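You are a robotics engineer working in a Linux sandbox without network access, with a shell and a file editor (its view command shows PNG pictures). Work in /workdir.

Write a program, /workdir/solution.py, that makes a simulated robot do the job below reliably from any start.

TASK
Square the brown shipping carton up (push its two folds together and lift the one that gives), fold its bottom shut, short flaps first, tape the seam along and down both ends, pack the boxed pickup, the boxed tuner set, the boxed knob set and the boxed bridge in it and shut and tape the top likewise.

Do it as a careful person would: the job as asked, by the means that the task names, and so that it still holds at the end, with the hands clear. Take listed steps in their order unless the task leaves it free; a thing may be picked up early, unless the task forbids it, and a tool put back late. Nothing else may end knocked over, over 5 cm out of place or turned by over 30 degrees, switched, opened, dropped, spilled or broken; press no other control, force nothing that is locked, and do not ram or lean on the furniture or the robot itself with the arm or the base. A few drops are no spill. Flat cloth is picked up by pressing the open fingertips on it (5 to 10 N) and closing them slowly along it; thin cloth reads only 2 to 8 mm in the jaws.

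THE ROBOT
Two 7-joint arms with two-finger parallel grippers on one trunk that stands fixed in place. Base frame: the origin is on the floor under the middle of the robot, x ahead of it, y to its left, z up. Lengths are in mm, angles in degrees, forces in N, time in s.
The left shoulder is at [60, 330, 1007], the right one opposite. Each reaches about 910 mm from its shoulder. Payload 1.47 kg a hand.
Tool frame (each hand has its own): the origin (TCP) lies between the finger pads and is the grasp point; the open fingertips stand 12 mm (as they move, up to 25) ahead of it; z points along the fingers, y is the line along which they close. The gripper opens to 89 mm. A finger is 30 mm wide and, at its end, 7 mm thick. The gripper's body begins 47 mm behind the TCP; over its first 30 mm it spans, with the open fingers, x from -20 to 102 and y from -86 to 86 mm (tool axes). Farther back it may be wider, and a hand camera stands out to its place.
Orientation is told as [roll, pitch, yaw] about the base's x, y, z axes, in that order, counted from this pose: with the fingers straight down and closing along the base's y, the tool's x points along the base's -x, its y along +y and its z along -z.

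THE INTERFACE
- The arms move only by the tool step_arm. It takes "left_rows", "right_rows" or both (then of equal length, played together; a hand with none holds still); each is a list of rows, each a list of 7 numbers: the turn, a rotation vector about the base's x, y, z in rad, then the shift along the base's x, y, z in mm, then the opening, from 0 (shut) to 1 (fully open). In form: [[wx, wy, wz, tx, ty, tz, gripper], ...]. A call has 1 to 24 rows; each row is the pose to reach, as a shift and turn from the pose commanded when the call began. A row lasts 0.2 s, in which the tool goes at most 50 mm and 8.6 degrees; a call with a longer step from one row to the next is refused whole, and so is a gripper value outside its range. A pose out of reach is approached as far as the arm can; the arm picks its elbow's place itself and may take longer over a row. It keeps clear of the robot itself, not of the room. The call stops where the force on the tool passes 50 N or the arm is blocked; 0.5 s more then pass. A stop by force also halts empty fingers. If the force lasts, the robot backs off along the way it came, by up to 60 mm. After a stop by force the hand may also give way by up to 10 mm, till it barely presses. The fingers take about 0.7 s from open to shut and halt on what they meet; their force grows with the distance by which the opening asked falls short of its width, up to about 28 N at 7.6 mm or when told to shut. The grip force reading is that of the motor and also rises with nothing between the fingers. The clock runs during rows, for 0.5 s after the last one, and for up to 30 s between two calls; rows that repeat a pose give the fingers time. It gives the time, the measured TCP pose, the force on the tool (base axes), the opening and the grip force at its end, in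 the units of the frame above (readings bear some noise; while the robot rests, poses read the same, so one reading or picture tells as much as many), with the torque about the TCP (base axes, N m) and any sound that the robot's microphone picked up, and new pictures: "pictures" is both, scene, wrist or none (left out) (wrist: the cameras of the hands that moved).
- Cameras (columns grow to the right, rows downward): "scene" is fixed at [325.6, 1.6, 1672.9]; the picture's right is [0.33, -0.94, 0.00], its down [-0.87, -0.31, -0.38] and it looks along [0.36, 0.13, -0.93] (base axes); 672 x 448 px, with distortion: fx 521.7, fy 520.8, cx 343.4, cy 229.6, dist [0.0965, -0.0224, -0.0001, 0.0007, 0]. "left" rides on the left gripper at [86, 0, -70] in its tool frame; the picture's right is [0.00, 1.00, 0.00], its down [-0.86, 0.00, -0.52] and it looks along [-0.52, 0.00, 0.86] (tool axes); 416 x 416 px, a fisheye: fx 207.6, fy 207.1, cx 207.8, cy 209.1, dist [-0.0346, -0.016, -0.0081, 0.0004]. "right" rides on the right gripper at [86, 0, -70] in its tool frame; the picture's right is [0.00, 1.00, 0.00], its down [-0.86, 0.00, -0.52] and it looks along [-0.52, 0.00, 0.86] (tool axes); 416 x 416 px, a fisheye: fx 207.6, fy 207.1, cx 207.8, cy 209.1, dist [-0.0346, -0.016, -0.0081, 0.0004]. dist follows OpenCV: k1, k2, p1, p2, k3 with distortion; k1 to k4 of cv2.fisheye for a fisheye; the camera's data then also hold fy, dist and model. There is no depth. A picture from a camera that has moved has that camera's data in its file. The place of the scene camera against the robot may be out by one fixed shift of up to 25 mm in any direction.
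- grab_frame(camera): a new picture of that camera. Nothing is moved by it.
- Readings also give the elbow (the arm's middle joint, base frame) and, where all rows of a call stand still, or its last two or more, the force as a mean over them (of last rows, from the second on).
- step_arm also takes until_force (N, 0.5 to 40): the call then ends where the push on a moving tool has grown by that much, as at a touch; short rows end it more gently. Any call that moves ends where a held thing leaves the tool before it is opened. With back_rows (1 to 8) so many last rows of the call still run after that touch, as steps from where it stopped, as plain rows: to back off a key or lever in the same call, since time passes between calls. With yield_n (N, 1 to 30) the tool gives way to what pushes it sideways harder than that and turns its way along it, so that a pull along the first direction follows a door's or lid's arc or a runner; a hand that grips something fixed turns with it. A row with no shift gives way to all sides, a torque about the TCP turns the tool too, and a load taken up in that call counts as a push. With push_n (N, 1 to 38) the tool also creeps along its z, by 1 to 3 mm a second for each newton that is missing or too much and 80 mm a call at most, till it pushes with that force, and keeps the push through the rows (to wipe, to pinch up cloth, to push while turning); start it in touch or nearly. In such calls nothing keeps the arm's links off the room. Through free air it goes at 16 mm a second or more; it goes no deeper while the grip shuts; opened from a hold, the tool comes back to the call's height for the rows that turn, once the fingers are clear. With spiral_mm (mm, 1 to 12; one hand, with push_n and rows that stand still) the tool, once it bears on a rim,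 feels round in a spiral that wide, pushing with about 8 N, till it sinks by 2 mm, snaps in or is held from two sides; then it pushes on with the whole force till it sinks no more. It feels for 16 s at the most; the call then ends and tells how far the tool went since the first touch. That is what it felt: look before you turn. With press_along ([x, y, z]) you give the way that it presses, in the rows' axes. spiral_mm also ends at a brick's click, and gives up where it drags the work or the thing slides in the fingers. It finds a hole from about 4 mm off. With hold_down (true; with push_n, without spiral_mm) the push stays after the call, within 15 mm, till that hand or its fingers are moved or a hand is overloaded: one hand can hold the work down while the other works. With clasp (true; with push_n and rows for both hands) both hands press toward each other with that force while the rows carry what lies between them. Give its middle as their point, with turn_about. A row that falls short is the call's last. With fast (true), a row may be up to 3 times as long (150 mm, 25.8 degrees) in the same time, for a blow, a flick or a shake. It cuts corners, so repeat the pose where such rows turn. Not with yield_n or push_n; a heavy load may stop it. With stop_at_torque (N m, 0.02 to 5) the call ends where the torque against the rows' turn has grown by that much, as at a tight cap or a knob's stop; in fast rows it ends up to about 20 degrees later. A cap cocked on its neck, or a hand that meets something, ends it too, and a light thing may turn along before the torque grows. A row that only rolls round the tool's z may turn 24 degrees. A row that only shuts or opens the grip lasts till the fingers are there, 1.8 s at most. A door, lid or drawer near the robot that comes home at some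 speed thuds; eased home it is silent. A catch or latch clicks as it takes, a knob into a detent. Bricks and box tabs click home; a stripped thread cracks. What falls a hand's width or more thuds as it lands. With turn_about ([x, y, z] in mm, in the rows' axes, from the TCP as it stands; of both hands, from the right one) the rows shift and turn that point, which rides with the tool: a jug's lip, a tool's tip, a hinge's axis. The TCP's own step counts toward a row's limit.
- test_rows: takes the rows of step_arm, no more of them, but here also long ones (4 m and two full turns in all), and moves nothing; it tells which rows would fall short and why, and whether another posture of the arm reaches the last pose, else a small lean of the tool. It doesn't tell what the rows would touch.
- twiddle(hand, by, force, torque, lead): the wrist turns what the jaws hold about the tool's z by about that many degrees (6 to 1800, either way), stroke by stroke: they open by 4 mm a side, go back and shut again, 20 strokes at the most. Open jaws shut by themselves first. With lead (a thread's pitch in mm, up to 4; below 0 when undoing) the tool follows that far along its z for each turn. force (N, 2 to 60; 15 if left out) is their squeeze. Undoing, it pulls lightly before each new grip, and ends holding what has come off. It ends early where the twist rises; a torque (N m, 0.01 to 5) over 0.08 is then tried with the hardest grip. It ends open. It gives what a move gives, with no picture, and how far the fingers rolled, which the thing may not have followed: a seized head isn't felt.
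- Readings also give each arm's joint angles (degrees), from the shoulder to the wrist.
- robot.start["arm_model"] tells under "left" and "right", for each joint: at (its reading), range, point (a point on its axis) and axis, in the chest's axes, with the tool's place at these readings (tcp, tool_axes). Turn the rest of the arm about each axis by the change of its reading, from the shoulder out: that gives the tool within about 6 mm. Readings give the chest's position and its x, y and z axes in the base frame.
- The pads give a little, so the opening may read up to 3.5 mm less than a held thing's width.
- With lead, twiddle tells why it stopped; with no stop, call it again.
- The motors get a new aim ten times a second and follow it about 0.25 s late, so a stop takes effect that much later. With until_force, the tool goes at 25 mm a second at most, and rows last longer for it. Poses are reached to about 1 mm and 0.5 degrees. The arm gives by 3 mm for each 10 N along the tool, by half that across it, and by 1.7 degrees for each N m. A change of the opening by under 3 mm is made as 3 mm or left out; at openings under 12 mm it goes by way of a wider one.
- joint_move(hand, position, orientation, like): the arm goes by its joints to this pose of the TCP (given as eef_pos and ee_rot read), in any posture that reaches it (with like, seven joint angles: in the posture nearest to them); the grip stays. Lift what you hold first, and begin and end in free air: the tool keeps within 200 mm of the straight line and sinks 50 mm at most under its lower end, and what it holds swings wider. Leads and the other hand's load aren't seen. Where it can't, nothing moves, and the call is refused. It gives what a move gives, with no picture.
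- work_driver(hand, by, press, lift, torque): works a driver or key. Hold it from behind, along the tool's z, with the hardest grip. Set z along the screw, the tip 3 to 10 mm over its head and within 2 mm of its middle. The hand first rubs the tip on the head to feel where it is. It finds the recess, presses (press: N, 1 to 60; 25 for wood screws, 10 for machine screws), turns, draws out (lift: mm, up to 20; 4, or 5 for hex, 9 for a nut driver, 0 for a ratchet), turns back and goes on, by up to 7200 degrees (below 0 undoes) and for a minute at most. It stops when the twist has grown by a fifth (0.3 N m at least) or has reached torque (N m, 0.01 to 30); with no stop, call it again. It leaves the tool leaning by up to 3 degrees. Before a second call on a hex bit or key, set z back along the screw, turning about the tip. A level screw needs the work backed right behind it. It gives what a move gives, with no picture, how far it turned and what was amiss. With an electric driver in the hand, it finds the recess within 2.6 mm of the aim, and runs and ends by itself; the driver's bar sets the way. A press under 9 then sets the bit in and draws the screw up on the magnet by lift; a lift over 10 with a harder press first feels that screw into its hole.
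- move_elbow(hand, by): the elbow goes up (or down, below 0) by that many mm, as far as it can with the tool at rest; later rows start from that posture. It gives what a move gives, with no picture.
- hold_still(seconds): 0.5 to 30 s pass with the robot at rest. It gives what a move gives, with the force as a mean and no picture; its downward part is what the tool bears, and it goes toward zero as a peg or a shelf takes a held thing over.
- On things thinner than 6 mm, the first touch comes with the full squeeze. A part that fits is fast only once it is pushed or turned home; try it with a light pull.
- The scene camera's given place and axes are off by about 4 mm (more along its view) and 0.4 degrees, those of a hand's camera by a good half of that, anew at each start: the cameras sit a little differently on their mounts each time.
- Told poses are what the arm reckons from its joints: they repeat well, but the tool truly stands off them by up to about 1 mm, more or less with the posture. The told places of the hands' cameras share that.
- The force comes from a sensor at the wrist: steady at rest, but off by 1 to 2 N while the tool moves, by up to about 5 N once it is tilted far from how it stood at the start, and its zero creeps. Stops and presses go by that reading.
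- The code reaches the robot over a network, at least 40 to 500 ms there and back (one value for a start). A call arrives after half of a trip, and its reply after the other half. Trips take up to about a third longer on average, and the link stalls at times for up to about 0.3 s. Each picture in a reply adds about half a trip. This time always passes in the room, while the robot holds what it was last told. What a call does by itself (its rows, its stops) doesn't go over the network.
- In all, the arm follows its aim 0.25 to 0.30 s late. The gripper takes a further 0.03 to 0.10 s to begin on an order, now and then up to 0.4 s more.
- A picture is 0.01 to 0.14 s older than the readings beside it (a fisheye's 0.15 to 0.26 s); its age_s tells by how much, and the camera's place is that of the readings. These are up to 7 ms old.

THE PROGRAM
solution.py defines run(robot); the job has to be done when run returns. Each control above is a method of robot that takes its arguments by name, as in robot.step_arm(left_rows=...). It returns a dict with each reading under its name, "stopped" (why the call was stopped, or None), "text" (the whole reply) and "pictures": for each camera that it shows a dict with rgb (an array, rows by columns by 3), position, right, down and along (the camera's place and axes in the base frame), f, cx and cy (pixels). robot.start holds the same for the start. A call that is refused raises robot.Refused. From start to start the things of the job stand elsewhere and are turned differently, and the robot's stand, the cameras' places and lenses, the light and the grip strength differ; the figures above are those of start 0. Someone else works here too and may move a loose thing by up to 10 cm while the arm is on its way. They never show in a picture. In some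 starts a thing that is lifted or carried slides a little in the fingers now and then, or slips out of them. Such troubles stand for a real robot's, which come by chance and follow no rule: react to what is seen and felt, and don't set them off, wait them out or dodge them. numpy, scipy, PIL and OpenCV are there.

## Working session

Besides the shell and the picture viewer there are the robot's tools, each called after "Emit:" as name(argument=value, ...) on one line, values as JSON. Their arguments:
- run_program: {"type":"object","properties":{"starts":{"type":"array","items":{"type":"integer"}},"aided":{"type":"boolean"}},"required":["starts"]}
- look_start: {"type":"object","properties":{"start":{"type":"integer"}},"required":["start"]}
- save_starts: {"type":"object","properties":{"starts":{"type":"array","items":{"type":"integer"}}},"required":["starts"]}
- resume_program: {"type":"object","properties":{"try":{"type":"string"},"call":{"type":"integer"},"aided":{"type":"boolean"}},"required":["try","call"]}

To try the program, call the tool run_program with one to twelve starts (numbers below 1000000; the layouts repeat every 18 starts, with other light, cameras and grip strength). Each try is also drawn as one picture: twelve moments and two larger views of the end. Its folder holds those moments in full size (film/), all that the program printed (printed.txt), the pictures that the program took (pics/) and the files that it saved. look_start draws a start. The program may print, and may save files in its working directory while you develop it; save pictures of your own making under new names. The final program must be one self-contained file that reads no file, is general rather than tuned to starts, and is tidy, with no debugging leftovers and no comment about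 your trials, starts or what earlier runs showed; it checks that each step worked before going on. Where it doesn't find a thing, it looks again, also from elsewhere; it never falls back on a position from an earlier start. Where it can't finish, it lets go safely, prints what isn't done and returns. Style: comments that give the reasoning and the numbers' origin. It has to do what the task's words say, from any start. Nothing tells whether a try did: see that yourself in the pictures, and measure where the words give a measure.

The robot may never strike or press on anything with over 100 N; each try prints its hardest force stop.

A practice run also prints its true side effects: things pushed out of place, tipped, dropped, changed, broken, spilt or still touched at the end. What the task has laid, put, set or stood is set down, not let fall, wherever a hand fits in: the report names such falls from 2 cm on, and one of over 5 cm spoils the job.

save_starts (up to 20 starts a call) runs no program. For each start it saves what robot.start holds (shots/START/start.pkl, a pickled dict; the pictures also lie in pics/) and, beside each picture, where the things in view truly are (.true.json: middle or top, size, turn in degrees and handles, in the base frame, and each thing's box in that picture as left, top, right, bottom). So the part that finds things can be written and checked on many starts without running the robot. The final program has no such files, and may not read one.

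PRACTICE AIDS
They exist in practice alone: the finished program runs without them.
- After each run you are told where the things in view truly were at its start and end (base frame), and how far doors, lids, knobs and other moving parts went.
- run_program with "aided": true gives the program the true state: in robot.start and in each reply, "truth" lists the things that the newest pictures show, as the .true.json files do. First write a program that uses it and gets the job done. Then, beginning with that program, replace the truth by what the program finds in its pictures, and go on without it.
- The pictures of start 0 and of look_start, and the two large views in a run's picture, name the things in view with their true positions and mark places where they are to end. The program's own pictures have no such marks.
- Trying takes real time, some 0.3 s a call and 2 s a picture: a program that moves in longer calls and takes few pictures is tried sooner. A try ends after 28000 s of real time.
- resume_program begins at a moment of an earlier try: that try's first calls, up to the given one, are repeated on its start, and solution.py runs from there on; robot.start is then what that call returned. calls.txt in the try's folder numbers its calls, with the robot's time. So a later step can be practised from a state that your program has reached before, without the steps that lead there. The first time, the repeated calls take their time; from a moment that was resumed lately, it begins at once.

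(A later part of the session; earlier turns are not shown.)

```bash
cd /workdir && ./py tmp/audit.py 070_start500 070_start501 070_start502 070_start503 070_start504 070_start505 | tail -6
```

```text
/workdir/runs/070_start500 [34] [87] 89
/workdir/runs/070_start501 [34] [100] 102
/workdir/runs/070_start502 [44] [] 109
/workdir/runs/070_start503 [34] [107] 109
/workdir/runs/070_start504 [34] [90] 92
/workdir/runs/070_start505 [34] [87] 89
```

View /workdir/tmp/a.png

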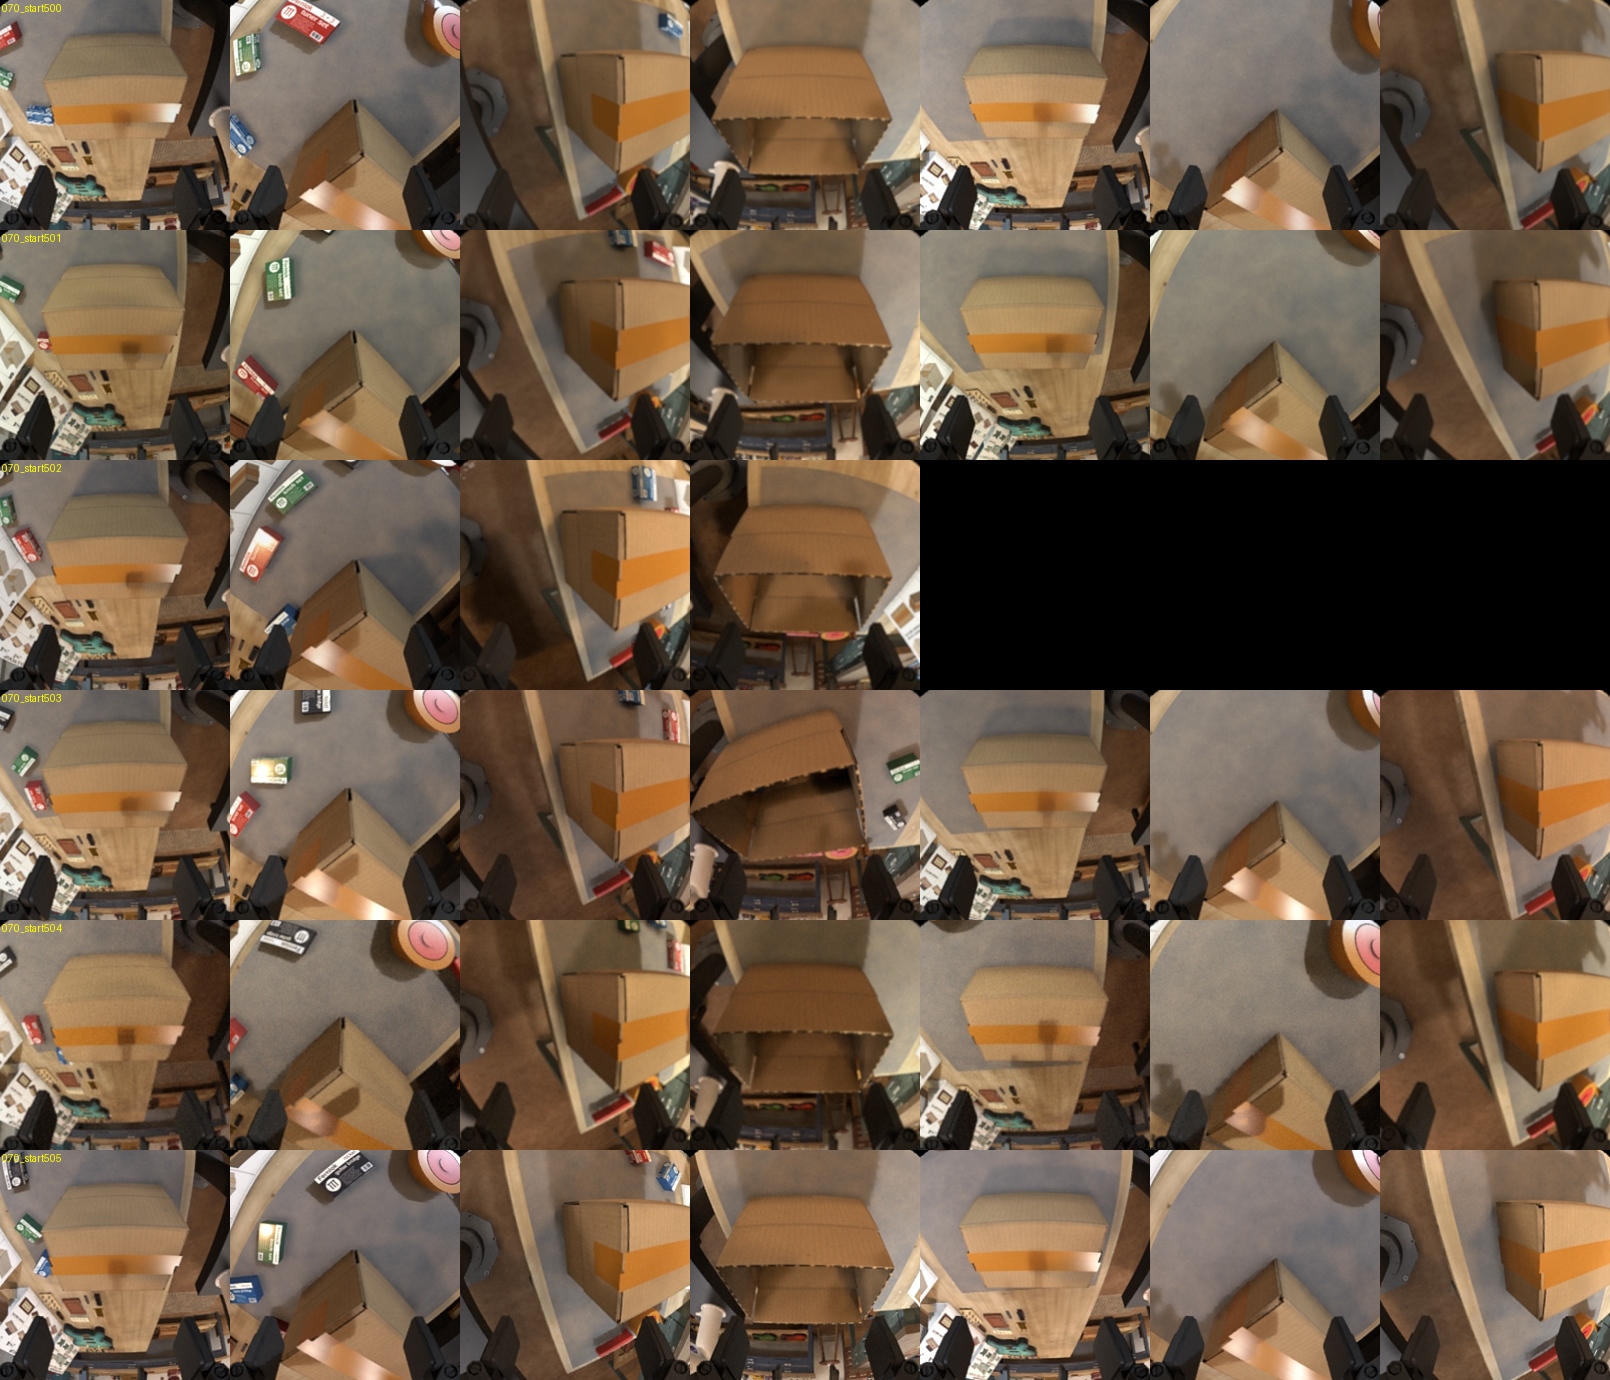

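```bash
cd /workdir && ls && cat mka.sh && wc -l src/*.py && ls runs | tail -20
```

```text
__pycache__
arms_gap.py
cam.py
dry.py
dry2.sh
ev.py
ik.py
kin.py
last.sh
lay.py
mk.sh
mka.sh
montage.py
mv.sh
pics
plan.py
py
reach.py
runs
shots
solution.py
src
src_old
start0
sub.py
tab.py
tmp
views.py
#!/bin/bash
cd /workdir; ./mk.sh src/p0_head.py src/p1a_fit.py src/p1b_find.py src/p2_plan.py src/p3_steps.py src/p4_run.py "$@"
    17 src/e1.py
    18 src/e2.py
    15 src/e3.py
    20 src/e4.py
    24 src/e5.py
    15 src/e6.py
    10 src/e7.py
    19 src/e8.py
    29 src/f1.py
    26 src/f2.py
    21 src/f3.py
    39 src/f4.py
    39 src/f5.py
    20 src/f6.py
    14 src/f7.py
    16 src/g1.py
    21 src/g2.py
    21 src/g3.py
    10 src/g4.py
    22 src/g5.py
    17 src/g6.py
    15 src/g7.py
    34 src/g8.py
    20 src/h1.py
    31 src/i1.py
    19 src/i2.py
   410 src/p0_head.py
    99 src/p1_truth.py
   194 src/p1a_fit.py
   289 src/p1b_find.py
   235 src/p2_plan.py
   577 src/p3_steps.py
   417 src/p4_run.py
    89 src/p9_dev.py
    19 src/x1.py
     6 src/x2.py
    44 src/x3.py
    13 src/x4.py
    29 src/x5.py
   136 src/xlib.py
  3109 total
068_start406
068_start407
068_start408
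068_start409
068_start410
068_start412
069_start413
069_start414
070_start500
070_start501
070_start502
070_start503
070_start504
070_start505
070_start506
070_start507
070_start508
070_start509
070_start510
070_start511
```

```bash
cd /workdir && cat src/p2_plan.py
```

```text
# ------------------------------------------------------------------ planning

def block_outline(place, long, wide):
    """Points round a block's footprint."""
    steps = np.linspace(-0.5, 0.5, 7)
    return np.array([place.at(a * long, b * wide) for a in steps for b in steps if 0.5 in (abs(a), abs(b))])


def gun_outline(gun):
    """Points round the gun as it lies: handle, roll and head (u is the roll's side)."""
    handle = [(e, u) for e in np.linspace(HANDLE_END, 20, 8) for u in (-HANDLE_HALF, HANDLE_HALF)]
    roll = [(ROLL[0] + ROLL_RADIUS * cos(a), -ROLL[1] + ROLL_RADIUS * sin(a)) for a in range(0, 360, 20)]
    head = [(140, 15), (175, 0), (195, -33), (183, -46), (140, -25)]
    return np.array([gun.at(e, u) for e, u in handle + roll + head])


def packing_pose(carton):
    """The most that packing asks of an arm: a box above the flaps at the far end."""
    return entry_pose(stack_pose(carton, *BOXES['tuner set'], FLOOR, 14), FLOOR)


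def cheapest(places, quick, slow):
    """The place with the least sum of two costs; the slow one is only worked out where it can matter."""
    best, least = None, math.inf
    for cost, place in sorted(((quick(place), place) for place in places), key=lambda pair: pair[0]):
        if cost >= least:
            break
        cost += slow(place)
        if cost < least:
            best, least = place, cost
    return best


class Bench:
    """What stands on the table, as last seen."""

    def __init__(self, mat, leaflet):
        # The table ends 25 mm before the mat and 20 to its right; to its left lie loose guitar parts.
        self.front, self.left = mat.c[0] - MAT_DEEP, mat.c[1] + MAT_WIDE
        self.area = (self.front - 25, mat.c[1] - MAT_WIDE - 20), (max(leaflet.c[0], mat.c[0] + MAT_DEEP) + 30, self.left + 170)
        self.leaflet = leaflet
        self.gun, self.boxes = None, dict.fromkeys(BOXES)       # the boxes that are still to be packed

    def before_leaflet(self, points):
        """The room between points and the leaflet. It leans back, and is 424 wide with nothing to its right."""
        to_foot = self.leaflet.c - points
        return np.min(np.maximum(to_foot @ (self.leaflet.e - 0.2 * Z), to_foot @ self.leaflet.u - 240))

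    def box_outlines(self, but=None):
        return [block_outline(box, *box.size[:2]) for name, box in self.boxes.items() if name != but]

    def mistaken(self, unseen):
        """The boxes that were seen in one and the same place; the narrowest is 45 wide."""
        seen = [box for name, box in self.boxes.items() if name not in unseen]
        return [box.name for box in seen if sum(norm(box.c - other.c) < 35 for other in seen) > 1]

    def squaring_place(self, flat, mirror, goal):
        """The nearest place where the fingers have room at both folds."""
        outlines = [gun_outline(self.gun), *self.box_outlines()]

        def crowding(place):
            corners = block_outline(place, 2 * HALF_HIGH, 2 * FLAT_WIDE + 80)
            total = 0.02 * place.off(flat) + 4 * (place.off(flat) > 1)
            total += max(0, 3 - flat.towards(place, 0.5).gap(outlines[0], FLAT_DEEP, FLAT_WIDE))
            for outline in outlines:
                # A finger stands 8 mm off its fold and is 30 wide; the pair spans 90.
                room = min(place.gap(outline, FLAT_DEEP, FLAT_WIDE), place.gap(outline, 45, FLAT_WIDE + 40))
                total += float(np.interp(room, [-200, 3, 6, 20], [410, 6, 2, 0]))
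            total += max(0, self.front + 20 - corners[:, 0].min())      # flaps may overhang, walls not
            total += 0.3 * max(0, corners[:, 1].max() - self.left - 100)
            return total + 0.5 * max(0, abs(place.yaw + 5) - 15)

        def awkwardness(place):
            total = sum(strain(hand, beside_fold(place, side, 120)) for hand, side in HANDS.items())
            total += self.tightness(tips(place.at(0, -65 * mirror, 20), leaning(-mirror * place.u, 32), 0.7, -PAD))
            return 0.3 * (total + pitches(*(lying_place(place, mirror), goal)[::mirror])[0])

        return cheapest((Place(flat.c[0] + dx, flat.c[1] + dy, TABLE, flat.yaw + turned)
                         for dx in range(-120, 41, 10) for dy in range(-90, 91, 10)
                         for turned in (0, -20, -10, -5, 5, 10, 20)), crowding, awkwardness)

    def standing_places(self, z):
        places = (Place(x, y, z, yaw) for x in range(360, 601, 10) for y in range(-160, 201, 10)
                  for yaw in (-18, -12, -6, 0))
        return [place for place in places if place.c[0] > self.front + 90 and place.c[1] < self.left]

    def taping_place(self, z, now=None):
        """Where the gun reaches both ends of the carton; it stays where it is `now` if that will do."""
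        gun, boxes = gun_outline(self.gun), self.box_outlines()

        def crowding(place):
            total = max(0, 95 - place.gap(gun, HALF_LONG, HALF_WIDE))
            for box in boxes:
                gap = place.gap(box, HALF_LONG, HALF_WIDE)
                total += max(0, 30 - gap) + 0.05 * max(0, 75 - gap)
            total += max(0, self.front + HALF_LONG - place.c[0]) + max(0, 255 - self.before_leaflet(place.raised(TABLE).c))
            total += max(0, place.c[1] + 60 - self.left) - 4 * (place is now)
            return total + 0.01 * abs(place.c[1] - 30) + 0.01 * abs(place.c[0] - 500) + 0.1 * abs(place.yaw + 6)

        def awkwardness(place):
            rollers = ((HALF_LONG + 25, LID + 12, FAR_PITCH), (-HALF_LONG - 12, LID + 12, NEAR_PITCH),
                       (-HALF_LONG - 12, LID - 50, NEAR_PITCH), (-HALF_LONG - 32, LID + 50, 55))
            total = sum(strain('right', gun_pose(place.at(e, 0, up), place.e, pitch)) for e, up, pitch in rollers) / 2
            total += strain('left', holding_pose(place, 50))
            if self.boxes:
                cost, back, _ = pitches(place, place)
                total += cost + self.tightness(*map(clasp(place.raised(UPRIGHT + 20), back, HALF_WIDE + 25), (1, -1)))
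                total += sum(strain(hand, packing_pose(place)) for hand in HANDS)
            return 0.3 * total

        return cheapest(self.standing_places(z) + ([now] if now else []), crowding, awkwardness)

    def packing_place(self, name, carton):
        """Where to slide the carton so that a box can be fetched, or None."""
        gun, boxes = gun_outline(self.gun), np.vstack(self.box_outlines())
        box = self.boxes[name].c[None]

        def cost(place):
            return 0.2 * place.off(carton) - min(230, place.gap(box, HALF_LONG, HALF_WIDE))

        free = (place for place in sorted(self.standing_places(UPRIGHT), key=cost)
                if place.gap(gun, HALF_LONG, HALF_WIDE) > 50
                and min(carton.towards(place, k / 5).gap(boxes, HALF_LONG, HALF_WIDE) for k in range(1, 6)) > 8)
        return next((place for place in itertools.islice(free, 0, 200, 20) if self.way_to(name, place)), None)

    def way_to(self, name, carton):
        """(hand, pose, None) to grasp a box, (hand, pose, last pose) to slide it first, or None.

        Leaning jaws reach farther, but hold a box by its edges only. So it is rather slid to
        where they can be upright. Only if no such `neat` way is free may the jaws lean, and
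        may a box be slid by its end, or so that it nudges another.
        """
        for neat in (True, False):
            grasp = self.pick(self.boxes[name], carton, neat)
            way = (*grasp[1:], None) if grasp and grasp[0] > 4 else self.pull(name, carton, neat)
            if way:
                return way
        return None

    def hand_room(self, pose, carton=None, but=None):
        """How far the hand stays from all but the box, or the gun's handle, that it goes for."""
        points = hand_outline(pose)
        gaps = [Place(*self.gun.at(ROLL[0], -ROLL[1]), self.gun.yaw).gap(points, 52, 55, GUN_HALF),
                self.before_leaflet(points)]
        gaps += [box.gap(points, *box.size / 2) for name, box in self.boxes.items() if name != but]
        if but != 'gun':
            gaps.append(Place(*self.gun.at(42, -14), self.gun.yaw).gap(points, 154, 31, GUN_HALF))
        if carton:
            gaps.append(carton.gap(points, HALF_LONG + 3, HALF_WIDE + 3, LONG_RISE + LONG_FLAP))
        return min(gaps)

    def gun_is_ready(self, carton):
        """Whether the gun lies so that the right hand can roll it up for work."""
        gun = self.gun
        return (abs(wrap(gun.yaw)) < 30 and (carton.c - gun.c) @ carton.u > HALF_WIDE + 100
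                and norm(from_shoulder('right', gun.c)[:2]) < 615)

    def way_to_gun(self, carton):
        """(grasp, goal) to bring a gun that isn't ready to the table's right edge, or None."""
        gun, ways = self.gun, []
        # With its camera away from the tip, the hand can't turn it all the way at one go.
        for (camera, yaw), lean in itertools.product(((1, 5), (-1, 40)), (0, 18, -18, 35, -35)):
            pose = Pose(gun.c + 3 * Z, leaning(camera * gun.e, lean), 0.6)
            room = min(self.hand_room(pose, carton, 'gun'), hand_outline(pose)[9:, 2].min() - TABLE)
            if room > 2 and stretch('right', pose) < 630 and abs(twist('right', pose)) < 150:
                goal = Place(np.clip(self.front + 150, 430, 480), self.area[0][1] + 95, gun.c[2], yaw)
                ways.append(((pose, goal), 10 * camera - abs(lean)))
        return best_of(ways, -math.inf) if (gun.c - carton.c) @ carton.u < 0 else None

    def tightness(self, *poses):
        """A cost for poses of a hand that have less than 15 mm of room."""
        return sum(2 * max(0, 15 - self.hand_room(pose)) for pose in poses)

    def pick(self, box, carton, neat):
        """(room, hand, pose) of the best grasp across the box, or None."""
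        long, wide, high = box.size
        best = None
        # Over 12 degrees, the higher finger would miss the box's side.
        for hand, side, lean in itertools.product(HANDS, (1, -1), (0,) if neat else (0, 6, 12)):
            home = -unit(from_shoulder(hand, box.c) * (1, 1, 0))
            R = turn(np.cross(Z, home), lean) @ leaning(side * box.e)
            pose = tips(box.at(side * (HAND_BACK - long / 2), 0, high / 2 - GRIP_DEPTH), R, wide / JAWS)
            pose = Pose(pose.p, R, (wide + 20) / JAWS)
            if stretch(hand, pose) < 634 and abs(twist(hand, pose)) < 165 and stretch(hand, packing_pose(carton)) < 638:
                room = self.hand_room(pose, carton, box.name)
                merit = min(room, 20) - 0.3 * lean - 0.005 * stretch(hand, pose)
                if best is None or merit > best[0]:
                    best = merit, room, hand, pose
        return best and best[1:]

    def pull(self, name, carton, neat):
        """(hand, first pose, last pose) to slide a box to where it can be grasped, or None.

        A remote box is at first only drawn nearer, for the hand leans too far there to pass the carton.
        """
        def remote(place):
            return min(norm(from_shoulder(hand, place.c)[:2]) for hand in HANDS) > 820

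        box = self.boxes[name]
        long, wide, high = box.size
        others = np.vstack([gun_outline(self.gun), block_outline(carton, 2 * HALF_LONG, 2 * HALF_WIDE),
                            *self.box_outlines(but=name)])
        goals = []
        for far, way in itertools.product(range(30, 211, 30), range(0, 360, 20)):
            goal = Place(*(box.c + far * (turn(Z, way) @ X)), box.yaw)
            tight = min(box.towards(goal, share).gap(others, long / 2, wide / 2) for share in (0.25, 0.5, 0.75, 1))
            inside = self.front + 50 < goal.c[0] and goal.c[1] < max(box.c[1], self.left + 40)
            if inside and (tight > 6 or not neat) and not remote(goal):
                room = tight + 7 if remote(box) else (self.pick(box.at_place(goal), carton, neat) or [0])[0]
                if room > 6:
                    goals.append((0.1 * far - min(room, 20) + 2 * max(0, 6 - tight), goal))
        ways = []
        for cost, goal in sorted(goals, key=lambda g: g[0])[:12]:
            for hand, lean, heading, off in itertools.product(HANDS, (0, 15, 25, 35, 45, 55), range(-135, 136, 45),
                                                              (0,) if neat else (0, long / 2 - 22)):
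                home = -unit(from_shoulder(hand, box.c) * (1, 1, 0))
                R = turn(np.cross(Z, home), lean) @ leaning(turn(Z, heading) @ -home)
                first = touching(box.at(math.copysign(off, home @ box.e), 0, high / 2), Z, R, 0.0)
                poses = [shifted(first, share * (goal.c - box.c)) for share in (0, 0.5, 1)]
                if max(stretch(hand, pose) for pose in poses) < (632 if neat else 638):
                    room = min(self.hand_room(pose, carton, name) for pose in poses)
                    # With the hand nearly in line with its forearm, the arm strays from its way.
                    bend = min(22, *(posture(hand, pose)[5] for pose in poses))
                    if room > 5:
                        merit = min(room, 25) + 2 * bend - 0.2 * lean - 0.02 * abs(heading) - 2 * off - cost
                        ways.append(((hand, first, poses[-1]), merit))
        return best_of(ways, -math.inf)


def find_bench(views):
    mat = find_mat(views)
    # Without the leaflet in sight, nothing is planned far beyond the mat.
    return mat and Bench(mat, find_leaflet(views, mat) or Place(*mat.at(MAT_DEEP + 50), 0))
```

```bash
cd /workdir && ./mka.sh src/p9_dev.py && wc -l solution.py && cat src/p3_steps.py
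```

```text
built
2211 solution.py


# ------------------------------------------------------------------ the carton

def press(arms, hand, normal, force, free, stiffness, limit=12):
    """Go on against a surface until it pushes back with about `force`.

    `free` is the force read in free air. Tells how far the hand had to go.
    """
    gone = 0.0
    for _ in range(3 + limit // 4):
        missing = force - (arms.force(hand) - free) @ normal
        if abs(missing) < 0.25 * force:
            return gone
        step = float(np.clip(missing / stiffness, -4, 4))
        gone += step
        if abs(gone) > limit:
            break
        arms.move(**{hand: shifted(arms.aim[hand], -step * normal)})
    raise Trouble('the %s hand does not feel the surface where it was seen' % hand)


def on_top(flat, side, height):
    return tips(flat.at(0, 110 * side, height), leaning(side * flat.u), 0.7)


def beside_fold(flat, side, height):
    return tips(flat.at(0, (FLAT_WIDE + 8) * side, height), leaning(side * flat.u), 0.7, -PAD)


def slide_flat(arms, flat, goal):
    """Press on the flat carton's walls and take it along: pads grip twice as well as the table."""
    # Along the line in which they close, the fingers give and creep by about 10 mm.
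    goal = Place(*(goal.c + np.clip((goal.c - flat.c) @ flat.e, -10, 10) * flat.e), goal.yaw)
    free = {h: arms.force(h) for h in HANDS}
    arms.both(lambda s: on_top(flat, s, 2 * BOARD), mm=6)
    for h in HANDS:
        press(arms, h, Z, 7, free[h], 3)
    height = {side: arms.aim[h].p[2] - tip_length(0.7) - TABLE for h, side in HANDS.items()}
    arms.both(lambda s: [on_top(flat.towards(goal, k / 4), s, height[s]) for k in range(1, 5)], mm=10, degrees=2)
    arms.both(lambda s: on_top(goal, s, 60), mm=15)


def clasp(place, pitch, half):
    """Fingertips on both long walls, `half` from the middle, the hands pitched about u."""
    def pose(side):
        # Leaning out by 35 degrees clears the flaps. Pitched back, a hand also has to lean out
        # further than its shoulder lies, or it comes in line with its forearm and the wrist locks.
        out = side * place.u
        reach = from_shoulder('left' if side > 0 else 'right', place.c)
        most = np.clip(bearing((reach @ place.e, -reach @ out)) + 2, 35, 58)
        R = leaning(out, np.interp(pitch, [-25, 0], [most, 35]), up=cos(pitch) * Z + sin(pitch) * place.e)
        return tips(place.c + half * out, R, 0.7, edge=-PAD)
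    return pose


SQUEEZE = HALF_WIDE - 5     # the arms' give makes 5 mm about 10 N, ten times the carton's weight
TURN_HEIGHT = TABLE + 175   # the flaps' corners swing 165 round the middle of the walls


def pitches(back_at, ahead_at):
    """(strain, pitch back, pitch ahead) for a quarter turn between two places.

    Pitched back too far, a hand comes in line with its forearm; pitched ahead
    too far, it is out of reach.
    """
    def cost(back):
        return sum(strain(hand, clasp(place, pitch, SQUEEZE)(side)) for hand, side in HANDS.items()
                   for place, pitch in ((back_at, back), (ahead_at, back + 90))) + 0.01 * abs(back + 25)
    return min((cost(back), back, back + 90) for back in range(-50, -4, 5))


def lying_place(flat, mirror):
    """Where squaring up leaves the carton, on a short wall."""
    return Place(*flat.at(0, 25 * mirror, HALF_LONG), flat.yaw)


def quarter_turn(arms, start, goal, first, last):
    """Clasp the carton at `start`, lift it, pitch it and set it down at `goal`."""
    def through(steps, **speed):
        arms.both(lambda s: [clasp(*step)(s) for step in steps], **speed)

    through([(start, first, SQUEEZE)], mm=4)
    arms.clasping = True
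    carried = [(start.towards(goal, k / 15).raised(TURN_HEIGHT + 30 * sin(12 * k)), first + (last - first) * k / 15,
                SQUEEZE) for k in range(16)]
    through(carried + [(goal.raised(goal.c[2] + 12), last, SQUEEZE)], mm=20)
    down = goal.raised(goal.c[2] - 3)
    through([(down, last, SQUEEZE)], mm=4)
    arms.clasping = False
    through([(down, last, HALF_WIDE + 6), (down, last, HALF_WIDE + 25)], mm=7)


def square_up(arms, flat, mirror, goal):
    """Open the flat carton to a tube and stand it at `goal`, bottom up.

    `mirror` is 1 where the short panel on top lies to the left, else -1.
    The carton is a four-bar linkage. Pushed together, both folds rise round the
    crease beneath. Its creases keep only about 0.6 of a bend, so they are bent
    on to 135 degrees before the tube is rolled on to a short wall.
    """
    u = mirror * flat.u

    def folds(opened, tilt, squeeze, sink, long_lean, short_lean, shift):
        crease = flat.c + (shift - 30) * u + 3 * Z
        give = 3 * min(1, opened / 60) - squeeze
        long = crease + 210 * (cos(tilt) * u + sin(tilt) * Z) + give * u
        short = crease + 150 * (sin(opened - tilt) * Z - cos(opened - tilt) * u) - give * u
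        long[2] = max(long[2] - sink / 3, TABLE + 2)
        short[2] = max(short[2] - sink, TABLE + 2 + 2 * PAD * sin(short_lean))
        return {mirror: tips(long, leaning(u, long_lean), 0.7, -PAD),
                -mirror: tips(short, leaning(-u, short_lean), 0.7, -PAD)}

    def through(stages, **speed):
        arms.both(lambda s: [folds(*stage)[s] for stage in stages], **speed)

    def span():
        return norm(arms.pose('left').p - arms.pose('right').p)

    def push():
        return (arms.force('left') - arms.force('right')) @ flat.u / 2

    if arms.both(lambda s: beside_fold(flat, s, 2), mm=5, until=6):
        raise Trouble('a finger came down on something beside the folds')
    # Lying flat, the linkage is near its dead point. It starts to give, slowly, at about 30 N
    # once the folds are free to rise. If it only comes up as a plank, it is laid down and
    # taken afresh: pushed harder in the air, it would snap open and hit the table.
    arms.clasping = True
    for force in (35, 39, 41):
        squeeze = 17
        for _ in range(5):
            through([(0, 0, squeeze, 0, 0, 0, 0)], mm=5)
            if push() > force - 1.5:
                break
            squeeze += min(4, (force + 1 - push()) / 2)     # a millimetre a side adds about 2 N
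        flat_span = span()
        through([(opened, opened * 5 / 12, squeeze, 0, 0, 0, 0) for opened in (3, 6, 6, 6, 6, 6, 8, 10, 12, 12, 12, 15, 18)])
        if push() < 10:                     # this far open, it still pushes back with over 20 N
            arms.clasping = False
            raise Trouble('the folds slipped out of the fingers')
        if span() < flat_span - 2.2:        # half of what 18 degrees make
            break
        through([(0, 0, give, 0, 0, 0, 0) for give in (10, -6)], mm=6)
    else:
        raise Trouble('the folds did not give')
    through([(24, 10, squeeze - 4, 0, 0, 0, 0)] * 4)
    through([(30, 12.5, 10, 3, 0, 0, 0), (36, 15, 5, 6, 0, 0, 0),
             (42, 18, 3, 7, 0, 0, 0), (60, 26, 2, 8, 4, 4, 15), (75, 33, 2, 9, 8, 8, 30), (90, 41, 2, 10, 12, 12, 50),
             (105, 50, 2, 10, 12, 12, 70), (120, 59, 2, 10, 12, 12, 90), (135, 68, 2, 10, 12, 12, 110),
             (137, 69, 2, 10, 12, 12, 110)], mm=20, degrees=4)
    through([(135, 76, 2, 10, 12, 22, 120), (126, 82, 2, 10, 12, 28, 125), (116, 87, 2, 10, 12, 32, 130)],
            mm=20, degrees=4)
    through([(108, 89, 2, 10, 12, 32, 130), (100, 90, 2, 10, 12, 32, 130), (95, 90, 2, 10, 12, 32, 130)],
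            mm=20, degrees=4)
    # The upper fingers rest in the groove of their corner. Leaning by more than
    # their angle of friction (under 45 degrees), they slide out of it and down the wall.
    through([(95, 90, 2, 10, lean, 32, 130) for lean in (28, 44, 60)], degrees=6)
    through([(95, 90, 2, 55, 60, 32, 130)], mm=4)
    # It would sag the way it came, so the hand on that side stays while the other moves up.
    free = 'right' if mirror == 1 else 'left'
    arms.move(mm=4, **{free: shifted(arms.aim[free], 15 * Z - 25 * u)})
    lying = lying_place(flat, mirror)
    first, last = pitches(*(lying, goal)[::mirror])[1:][::mirror]
    steps = [(60, 0.2, 82, 100), (40, 0.45, 81, 100), (20, 0.7, 80, 95), (0, 1, 80, 90)]
    arms.both(lambda s: [clasp(lying.raised(lying.c[2] + up), share * first, guard if s == mirror else other)(s)
                         for up, share, guard, other in steps], mm=20, degrees=5)
    quarter_turn(arms, lying, goal, first, last)


def turn_over(arms, carton, goal):
    """Two quarter turns, holding the walls 20 mm from their middle towards the open top.

    That keeps the hands above the gun and the boxes when the carton stands low.
    """
    _, last, first = pitches(goal, carton)
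    lying = Place(*goal.at(-30)[:2], TABLE + HALF_LONG, goal.yaw)
    for start, end in ((carton.raised(ON_FLAPS - 20), lying), (lying, goal.raised(UPRIGHT + 20))):
        arms.both(lambda s: [clasp(start.raised(start.c[2] + 70), 20, HALF_WIDE + 40)(s),
                             clasp(start, first, HALF_WIDE + 12)(s)], mm=25)
        quarter_turn(arms, start, end, first, last)


def slide_carton(arms, carton, goal):
    """Clasp the standing carton and slide it over the table."""
    start, end = (place.raised(carton.c[2] + 20) for place in (carton, goal))
    arms.both(lambda s: [clasp(start.raised(start.c[2] + 150), 0, HALF_WIDE + 40)(s),
                         clasp(start, 0, HALF_WIDE + 12)(s)], mm=25)
    arms.both(clasp(start, 0, SQUEEZE), mm=4)
    arms.both(lambda s: [clasp(start.towards(end, k / 3), 0, SQUEEZE)(s) for k in (1, 2, 3)], mm=12, degrees=3)
    arms.both(lambda s: [clasp(end, 0, HALF_WIDE + off)(s) for off in (6, 25)], mm=7)


def on_flap(carton, out, hinge, rise_, angle, along):
    """A point on the outside of a flap bent in by `angle`, and the normal there."""
    normal = cos(angle) * out + sin(angle) * Z
    point = carton.c + hinge * out + rise_ * Z + along * (cos(angle) * Z - sin(angle) * out)
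    return point + BOARD / 2 * normal, normal


def end_hands(carton):
    """The hand for each end of the carton: the far one goes to the nearer arm."""
    return {1: 'left', -1: 'right'} if carton.c[1] > 0 else {1: 'right', -1: 'left'}


def fold_short_flaps(arms, carton, deepest):
    """Bend in one short flap and then the other, the free hand backing the light carton.

    They keep about half of a bend, so they go well past flat. The fingers sweep the
    whole arc from upright, which meets a flap from outside however far it is bent.
    """
    hands = end_hands(carton)
    # Both lean back, for reach and to miss each other; the near one as far as its flap lets it.
    backing = {1: leaning(carton.e, -8), -1: leaning(carton.e, -45)}

    def flap(end, angle, along, off=0):
        point, normal = on_flap(carton, end * carton.e, SHORT_HINGE, SHORT_RISE, angle, along)
        R = leaning(carton.e, -15)
        if end < 0:     # 7 degrees towards its own arm is all that the long flaps leave room for
            R = turn(carton.e, -7 * HANDS[hands[end]]) @ leaning(carton.e, np.interp(angle, [80, 125], [-48, -25]))
        return touching(point + off * normal, normal, R, 0.0)

    def wall(end, off, up=0):
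        return touching(carton.at(end * (HALF_LONG + off), 0, 30 + up), end * carton.e, backing[end], 0.0)

    def aside(end, pose):
        return shifted(pose, 110 * HANDS[hands[end]] * carton.u)

    def fold(end):
        arms.move(mm=12, **{hands[end]: [flap(end, a, 62) for a in np.linspace(0, 60, 8)]})
        # From here on the push is mostly downward. The way back follows the same arc,
        # because going straight up would drag the carton along.
        way = [flap(end, a, 62 - (a - 60) / 10) for a in np.linspace(60, deepest[end], 8)]
        arms.move(mm=12, **{hands[end]: way + way[-1:] * 3, hands[-end]: wall(-end, 30)})
        arms.move(mm=20, **{hands[end]: way[::-2] + [flap(end, 40, 62), flap(end, 10, 80, 10)]})

    first = flap(1, 0, 62, 18)
    arms.move(**{hands[1]: [aside(1, flap(1, 0, 115, 20)), shifted(first, 25 * Z), first],
                 hands[-1]: [aside(-1, wall(-1, 50, 130)), wall(-1, 30, 30), wall(-1, 12)]})
    arms.move(mm=6, **{hands[-1]: wall(-1, 1)})
    fold(1)
    arms.move(mm=25, **{hands[1]: [wall(1, 18, 50), wall(1, 12)],
                        hands[-1]: [flap(-1, 0, 40, 35), flap(-1, 0, 62, 15)]})
    arms.move(mm=6, **{hands[1]: wall(1, 2)})
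    fold(-1)
    arms.move(**{hands[end]: aside(end, flap(end, 0, 115, 20)) for end in (1, -1)})


def fold_long_flaps(arms, carton, starts):
    """Crease the long flaps one after the other while the short ones are held down."""
    def edge(side, angle, up):
        point, _ = on_flap(carton, side * carton.u, LONG_HINGE, LONG_RISE, angle, LONG_FLAP)
        return tips(point + up * Z, leaning(side * carton.u, 15 + max(0, angle) * 2 / 3), 0.7, edge=-4)

    def face(side, angle, along, off=0):
        point, normal = on_flap(carton, side * carton.u, LONG_HINGE, LONG_RISE, angle, along)
        return touching(point + off * normal, normal, leaning(side * carton.u, 45), 0.7)

    def crease(hand, start):
        # Pushed on its face, the flap would shove the light carton away. Pressed
        # on its top edge, it folds with little push to the side.
        side = HANDS[hand]
        angles = np.linspace(start, max(45, start), 12)
        arms.move(mm=12, **{hand: [edge(side, start, 6)] + [edge(side, angle, -3.5) for angle in angles]})
        arms.move(mm=12, **{hand: [face(side, *step) for step in ((55, 66), (65, 60), (75, 56), (85, 54), (95, 54))]})

    def over_short_flaps(height):
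        return tips(carton.at(0, 32, SHORT_RISE + height), leaning(carton.u), 1.0)

    arms.move(left=[over_short_flaps(130), over_short_flaps(60)],
              right=[edge(-1, starts[1], 60), edge(-1, starts[1], 20)])
    arms.move(mm=10, left=over_short_flaps(2))
    crease('right', starts[1])
    # The right flap now holds the short ones, and the right hand the carton.
    arms.move(left=[over_short_flaps(115), edge(1, starts[0], 40), edge(1, starts[0], 20)])
    crease('left', starts[0])
    arms.both(lambda s: [face(s, angle, 54) for angle in (75, 60, 45, 30)] + [face(s, 20, 90, 50)], mm=20)


def holding_pose(carton, height):
    """A finger over each long flap at the near end, 30 mm from the seam.

    The hand leans away to the near left, which leaves the far half to the gun.
    """
    return tips(carton.at(-57, 0, LID + height), leaning(turn(Z, 129) @ carton.e, 45), 1.0, edge=PAD)


def hold_shut(arms, carton):
    """The left hand holds both long flaps down."""
    above = holding_pose(carton, 70)
    # Leaning sideways first keeps the hand out of line with its forearm, where the wrist is singular.
    arms.move(left=[Pose(above.p + 40 * Z, leaning(carton.u, 45)), above])
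    free = arms.force('left')
    arms.move(mm=10, left=holding_pose(carton, -5))
    press(arms, 'left', Z, 13, free, 2)


# ------------------------------------------------------------------ the gun

# The gun's pitch: the angle from the seam ahead of it (towards the robot) up to
# its handle. The blade meets the surface under the roller from 47 degrees on
# where the roller runs down a wall, so it passes the near wall at less.
FAR_PITCH, NEAR_PITCH = 102, 35
# The gun is heavy, rolls when it falls and lives by the table's edge, so
# it is carried low: with its roller 12 mm over the highest box.
LOW = TABLE + 36 + 12 + ROLLER_RADIUS


def gun_pose(roller, e, pitch):
    """The pose of a gun that stands on edge with its roller's middle at `roller`."""
    x = cos(pitch) * e - sin(pitch) * Z
    R = axes(np.cross(Z, e), x)
    return Pose(roller - R @ ROLLER, R)


def gun_grasp(place):
    return Pose(place.c + 2 * Z, leaning(place.e), 0.55)


class Gun:
    """The tape gun, from when the right hand takes it until it is put back."""

    def __init__(self, arms, eyes):
        self.arms, self.eyes = arms, eyes
        self.home = None        # where it was first found
        self.seat = None        # its pose in the tool frame; None while it is only shifted
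        self.carton = None      # what it is working on

    def move(self, poses, **speed):
        """Move the gun, rather than the hand, through the poses."""
        turns = [pose.R @ self.seat.R.T for pose in poses]
        self.arms.move(right=[Pose(pose.p - R @ self.seat.p, R) for pose, R in zip(poses, turns)], **speed)

    def check_seat(self, most=math.inf):
        """See how it now sits in the jaws; its roller may have strayed by `most` mm."""
        # The roll is out of the camera's sight only if the grip is near the handle's end.
        self.seat = self.eyes.gun_seat(self.seat) or Pose(85 * X, np.eye(3))
        if norm(self.seat.p + self.seat.R @ ROLLER - ROLLER) > most:
            raise Trouble('the gun has slid in the jaws')

    @staticmethod
    def rolling_up(place):
        """From lying to upright. Lifted flat, its weight would swing it down in the
        jaws, so it is first rolled up on the table over the rim of its roller."""
        pivot = place.at(0, -ROLLER[1] - ROLLER_RADIUS, -GUN_HALF - 2)
        rolled = [Pose(pivot + turn(place.e, a) @ (place.c - pivot), turn(place.e, a) @ leaning(place.e))
                  for a in (0, 5, 15, 25, 35, 45, 55, 70)]
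        return rolled[:-1] + [Pose(rolled[-2].p + 30 * Z, rolled[-1].R), gun_pose(place.raised(LOW).at(105, -10), place.e, 40)]

    def grasp(self, pose):
        arms = self.arms
        if arms.move(mm=5, until=6, right=pose):
            raise Trouble('the fingers came down on the gun')
        arms.grip('right', 0.0)
        if abs(arms.width('right') - 2 * HANDLE_HALF + 2) > 3:
            arms.grip('right', pose.grip)
            raise Trouble("the jaws did not find the gun's handle")
        arms.holding['right'] = 'gun'
        self.seat = self.carton = None

    def release(self):
        self.arms.holding['right'] = None
        self.arms.grip('right', 0.55)
        self.arms.move(right=shifted(self.arms.aim['right'], 120 * Z))

    def take(self, place):
        self.grasp(gun_grasp(place))
        self.seat = Pose(2 * Z, np.eye(3))
        self.move(self.rolling_up(place)[1:], mm=25, degrees=5)
        self.check_seat(18)

    def put_back(self):
        if self.carton:
            self.lift_off()
        way = self.rolling_up(self.home)[::-1]
        self.move(way[:1], mm=30, degrees=6)
        self.check_seat()
        self.move(way[1:], mm=20, degrees=5)
        self.release()

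    def lift_off(self):
        """From anywhere along the strip: off the carton, and down at its right."""
        hand, carton = self.arms.aim['right'], self.carton
        gun = Pose(hand.p + hand.R @ self.seat.p, hand.R @ self.seat.R)
        along, _, up = (gun.p + gun.R @ ROLLER - carton.c) @ carton.R
        gun = shifted(gun, 18 * np.sign(along) * (abs(along) > HALF_LONG - 10) * carton.e)
        self.move([gun], mm=6)
        if along > HALF_LONG - 10:
            way = [shifted(gun, max(0, LOW - carton.c[2] - up) * Z), gun_pose(carton.raised(LOW).at(150, -150), carton.e, 75)]
        else:
            way = [shifted(gun, max(0, LID + 32 - up) * Z), gun_pose(carton.at(0, -130, LID + 32), carton.e, 45),
                   gun_pose(carton.raised(LOW).at(40, -155), carton.e, 45)]
        with contextlib.suppress(FellShort):        # short of the last pose, it is still clear of the carton
            self.move(way, mm=30, degrees=6)
        self.carton = None

    def relay(self, grasp, start, goal):
        """Take the lying gun just over the table from one place to another, round the side that the wrist allows."""
        def pose(share, turned, up):
            R = turn(Z, share * turned)
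            return Pose(start.towards(goal, share).at(z=up) + R @ (grasp.p - start.c), R @ grasp.R)

        def heading(pose):
            return twist('right', pose) + bearing(from_shoulder('right', pose.p))

        self.grasp(grasp)
        turned = heading(pose(1, goal.yaw - start.yaw, 0)) - heading(grasp)
        self.arms.move(mm=15, degrees=4, right=[pose(k / 8, turned, 10) for k in range(9)] + [pose(1, turned, 0)])
        self.release()

    def tape(self, carton):
        """One strip: up the far wall, along the seam, down the near wall, cut."""
        arms, e = self.arms, carton.e
        error = np.zeros(3)     # what the roller felt: where the carton is, against where it was seen

        def roller(along, up, pitch, facing, force):
            """The roller on the carton at (along, up), where its surface is turned by
            `facing` from the far wall's (0) over the top's (90) to the near wall's (180)."""
            normal = cos(facing) * e + sin(facing) * Z
            pose = gun_pose(carton.at(along, 0, up) + ROLLER_RADIUS * normal + error, e, pitch)
            # Arm and grip give at the roller: 1.6 N/mm along the gun and 0.59 across
            # it, and the gun's own weight lowers it by up to 3 mm.
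            x, y = pose.R[:, 0], pose.R[:, 1]
            return shifted(pose, -force * (x * (normal @ x) / 1.6 + y * (normal @ y) / 0.59) - 3 * cos(pitch) * y)

        def feel(facing, pitch, force, limit=12):
            """Press on with this force. On the top that corrects the height, elsewhere the place along the seam."""
            normal = cos(facing) * e + sin(facing) * Z
            across = sin(pitch + facing) ** 2
            gone = press(arms, 'right', normal, force, free, 1 / (across / 0.59 + (1 - across) / 1.6), limit)
            error[:] -= gone * (Z if facing == 90 else e / cos(facing))

        def behind(aside, height):
            return touching(carton.at(50, aside, top + height), Z, leaning(carton.u, 30), 0.6)

        top, foot = LID, LID - 50
        self.move([gun_pose(carton.raised(LOW).at(150, -150), e, 75), gun_pose(carton.raised(LOW).at(140, -20), e, 95)],
                  mm=30, degrees=6)
        self.carton = carton
        self.check_seat(18)
        self.move([roller(HALF_LONG + 14, foot, FAR_PITCH, 0, 0)], mm=20)
        self.check_seat(18)
        free = arms.force('right')
        # The tape takes from about 4 N on. Across the gun, 6.5 N would pry the jaws open.
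        self.move([roller(HALF_LONG, foot, FAR_PITCH, 0, 5.6)], mm=4)
        feel(0, FAR_PITCH, 5.6)
        self.move([roller(HALF_LONG, top - 8, 100, 0, 5.6)], mm=8)
        if 'rip' not in arms.heard:
            raise Trouble('no tape came off the roll')
        self.move([roller(HALF_LONG, top - 2, 100, 0, 5)]
                  + [roller(HALF_LONG - 1, top, 100 - f / 3, f, 5 + f / 60) for f in range(15, 91, 15)]
                  + [roller(35, top, 64, 90, 6.5)], mm=8, degrees=4)
        self.check_seat(45)
        feel(90, 64, 6.5)
        # The tape now holds the flaps. The left hand makes way for the gun and then
        # holds the carton behind it, on the seam, so that the roller can't turn it.
        held = arms.aim['left']
        arms.move(left=[shifted(held, 40 * Z + 20 * carton.u), shifted(held, 50 * Z + 110 * carton.u), behind(130, 50)])
        self.move([roller(-30, top, 52, 90, 6), roller(-90, top, 42, 90, 5.5)], mm=10, degrees=4)
        arms.move(left=[behind(8, 30), behind(8, 12)])
        unloaded = arms.force('left')
        arms.move(mm=5, left=behind(8, -6))
        press(arms, 'left', Z, 15, unloaded, 2.5)
        feel(90, 42, 5.5)
        # Pushed up, the roller gives way towards the top, so under load it would hang on
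        # the near edge. It goes round ever more lightly, and presses on again just below.
        self.move([roller(1 - HALF_LONG, top, 45 - facing / 18, facing, force)
                   for facing, force in ((90, 5), (105, 4), (120, 3), (135, 2), (150, 1), (165, 0))]
                  + [roller(-HALF_LONG - 3, top - 5, NEAR_PITCH, 180, 0)], mm=5, degrees=4)
        # The carton may give way here, so both pushes are set afresh on the way down.
        for up in (top - 8, top - 29, foot):
            self.move([roller(-HALF_LONG, up, NEAR_PITCH, 180, 6.2)], mm=6)
            press(arms, 'left', Z, 15, unloaded, 2.5)
            feel(180, NEAR_PITCH, 6.2, 28)
        for pitch in (48, 55, 60, 65):
            self.move([roller(-HALF_LONG, foot, pitch, 180, 5.5)], degrees=3)
            if 'snap' in arms.heard:
                break
        else:
            raise Trouble('the blade did not cut the tape')
        self.lift_off()
        arms.move(left=behind(60, 80))


# ------------------------------------------------------------------ the boxes

GRIP_DEPTH = 15     # the knuckles of a hand that sets a box on the floor are then level with the hinges
HAND_BACK = 60      # a box's end sticks out this far behind the fingers, just beyond the hand's back
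INSIDE_LONG = HALF_LONG - BOARD
CEILING = UPRIGHT + SHORT_RISE - BOARD / 2      # the underside of the shut short flaps
CARRY_HEIGHT = 1000.0


def slide_box(arms, hand, first, last):
    """Press on a box's top and take it along."""
    free = arms.force(hand)
    arms.move(mm=5, **{hand: shifted(first, -2 * Z)})
    press(arms, hand, Z, 6, free, 2.2)
    arms.move(mm=12, **{hand: shifted(arms.aim[hand], last.p - first.p)})
    arms.move(**{hand: [shifted(last, 20 * Z), over(hand, last)]})


def over(hand, pose, height=CARRY_HEIGHT):
    return within_reach(hand, shifted(pose, (height - pose.p[2]) * Z))


def grasp_box(arms, hand, box, grasp):
    wide = box.size[1]
    if arms.move(mm=5, until=5, **{hand: grasp}):
        raise Trouble('the fingers came down on the ' + box.name)
    arms.grip(hand, (wide - 5.5) / JAWS)        # about 20 N, which spares the thin card
    if abs(arms.width(hand) - wide) > 3.5:
        arms.grip(hand, grasp.grip)
        raise Trouble('the jaws did not find the ' + box.name)
    arms.holding[hand] = box.name
    lifted = Pose(grasp.p, grasp.R)
    arms.move(mm=25, **{hand: [shifted(lifted, 60 * Z), over(hand, lifted)]})


def return_box(arms, hand, grasp):
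    """Set a held box down where it was taken."""
    held = Pose(grasp.p, grasp.R)
    arms.move(**{hand: over(hand, arms.aim[hand])})
    arms.move(**{hand: arms.swing(hand, over(hand, held)) + [shifted(held, 40 * Z)]})
    arms.move(mm=5, until=5, **{hand: shifted(held, -3 * Z)})
    arms.holding[hand] = None
    arms.grip(hand, grasp.grip)


def stack_pose(carton, size, end, level, gap):
    """The hand's pose that sets a box on `level`, `gap` from the wall at that end.

    The camera is over the carton's middle. Between the rigid walls the knuckles
    let the jaws open to 54 mm, and to 57 with the hand 14 degrees askew, which
    the 52 mm pickup needs to come free.
    """
    _, wide, high = size
    skew = 14 if wide > 51 else 0
    point = carton.at(end * (INSIDE_LONG - gap - HAND_BACK * cos(skew) - wide / 2 * sin(skew)))
    point[2] = level + high - GRIP_DEPTH
    R = leaning(turn(Z, skew) @ (-end * carton.e))
    return Pose(tips(point, R, wide / JAWS).p, R)


def entry_pose(seat, level):
    """Over the seat, with the box 12 mm above the open flaps."""
    return shifted(seat, (UPRIGHT + LONG_RISE + LONG_FLAP + 12 - level) * Z)


def set_box(arms, hand, box, carton, end, level, slack):
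    """Lower the box until it is borne, at most `slack` over `level`, and let go.

    Tells on what level it rests, or None if it met something higher up and is still held.
    """
    wide = box.size[1]
    clear = stack_pose(carton, box.size, end, level, 14)
    # The two lower boxes leave 10 mm between them only if each lies against its end
    # wall. So each is moved up to the wall, which at worst pushes the carton a little.
    seat = stack_pose(carton, box.size, end, level, -2 if level < FLOOR + 10 else 5)
    arms.move(mm=20, **{hand: entry_pose(clear, level)})
    if not arms.move(mm=8, until=6, **{hand: shifted(clear, max(FLOOR + 50 - level, 15) * Z)}):
        arms.move(mm=5, **{hand: shifted(seat, max(FLOOR + 46 - level, 12) * Z)})
        arms.move(mm=5, until=6, **{hand: shifted(seat, -12 * Z)})
    short = arms.pose(hand).p[2] - seat.p[2]
    if short > slack:
        arms.move(mm=15, **{hand: entry_pose(arms.aim[hand], level + short)})
        return None
    arms.holding[hand] = None
    arms.grip(hand, (wide + 3.3) / JAWS)
    arms.move(mm=8, **{hand: shifted(arms.aim[hand], 24 * Z)})
    # Once the fingers are over the box they shut, which draws the knuckles in from the flaps.
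    arms.grip(hand, min(0.3, (wide - 8) / JAWS))
    if arms.width(hand) > wide - 5:
        arms.holding[hand] = box.name
        raise Trouble('the %s came up with the fingers' % box.name)
    arms.move(mm=20, **{hand: [shifted(arms.aim[hand], -14 * end * carton.e + 20 * Z), over(hand, clear)]})
    # Up to 14 mm come from the box sitting lower in the jaws, not from what it rests on.
    return level + short * (short > 14)
```

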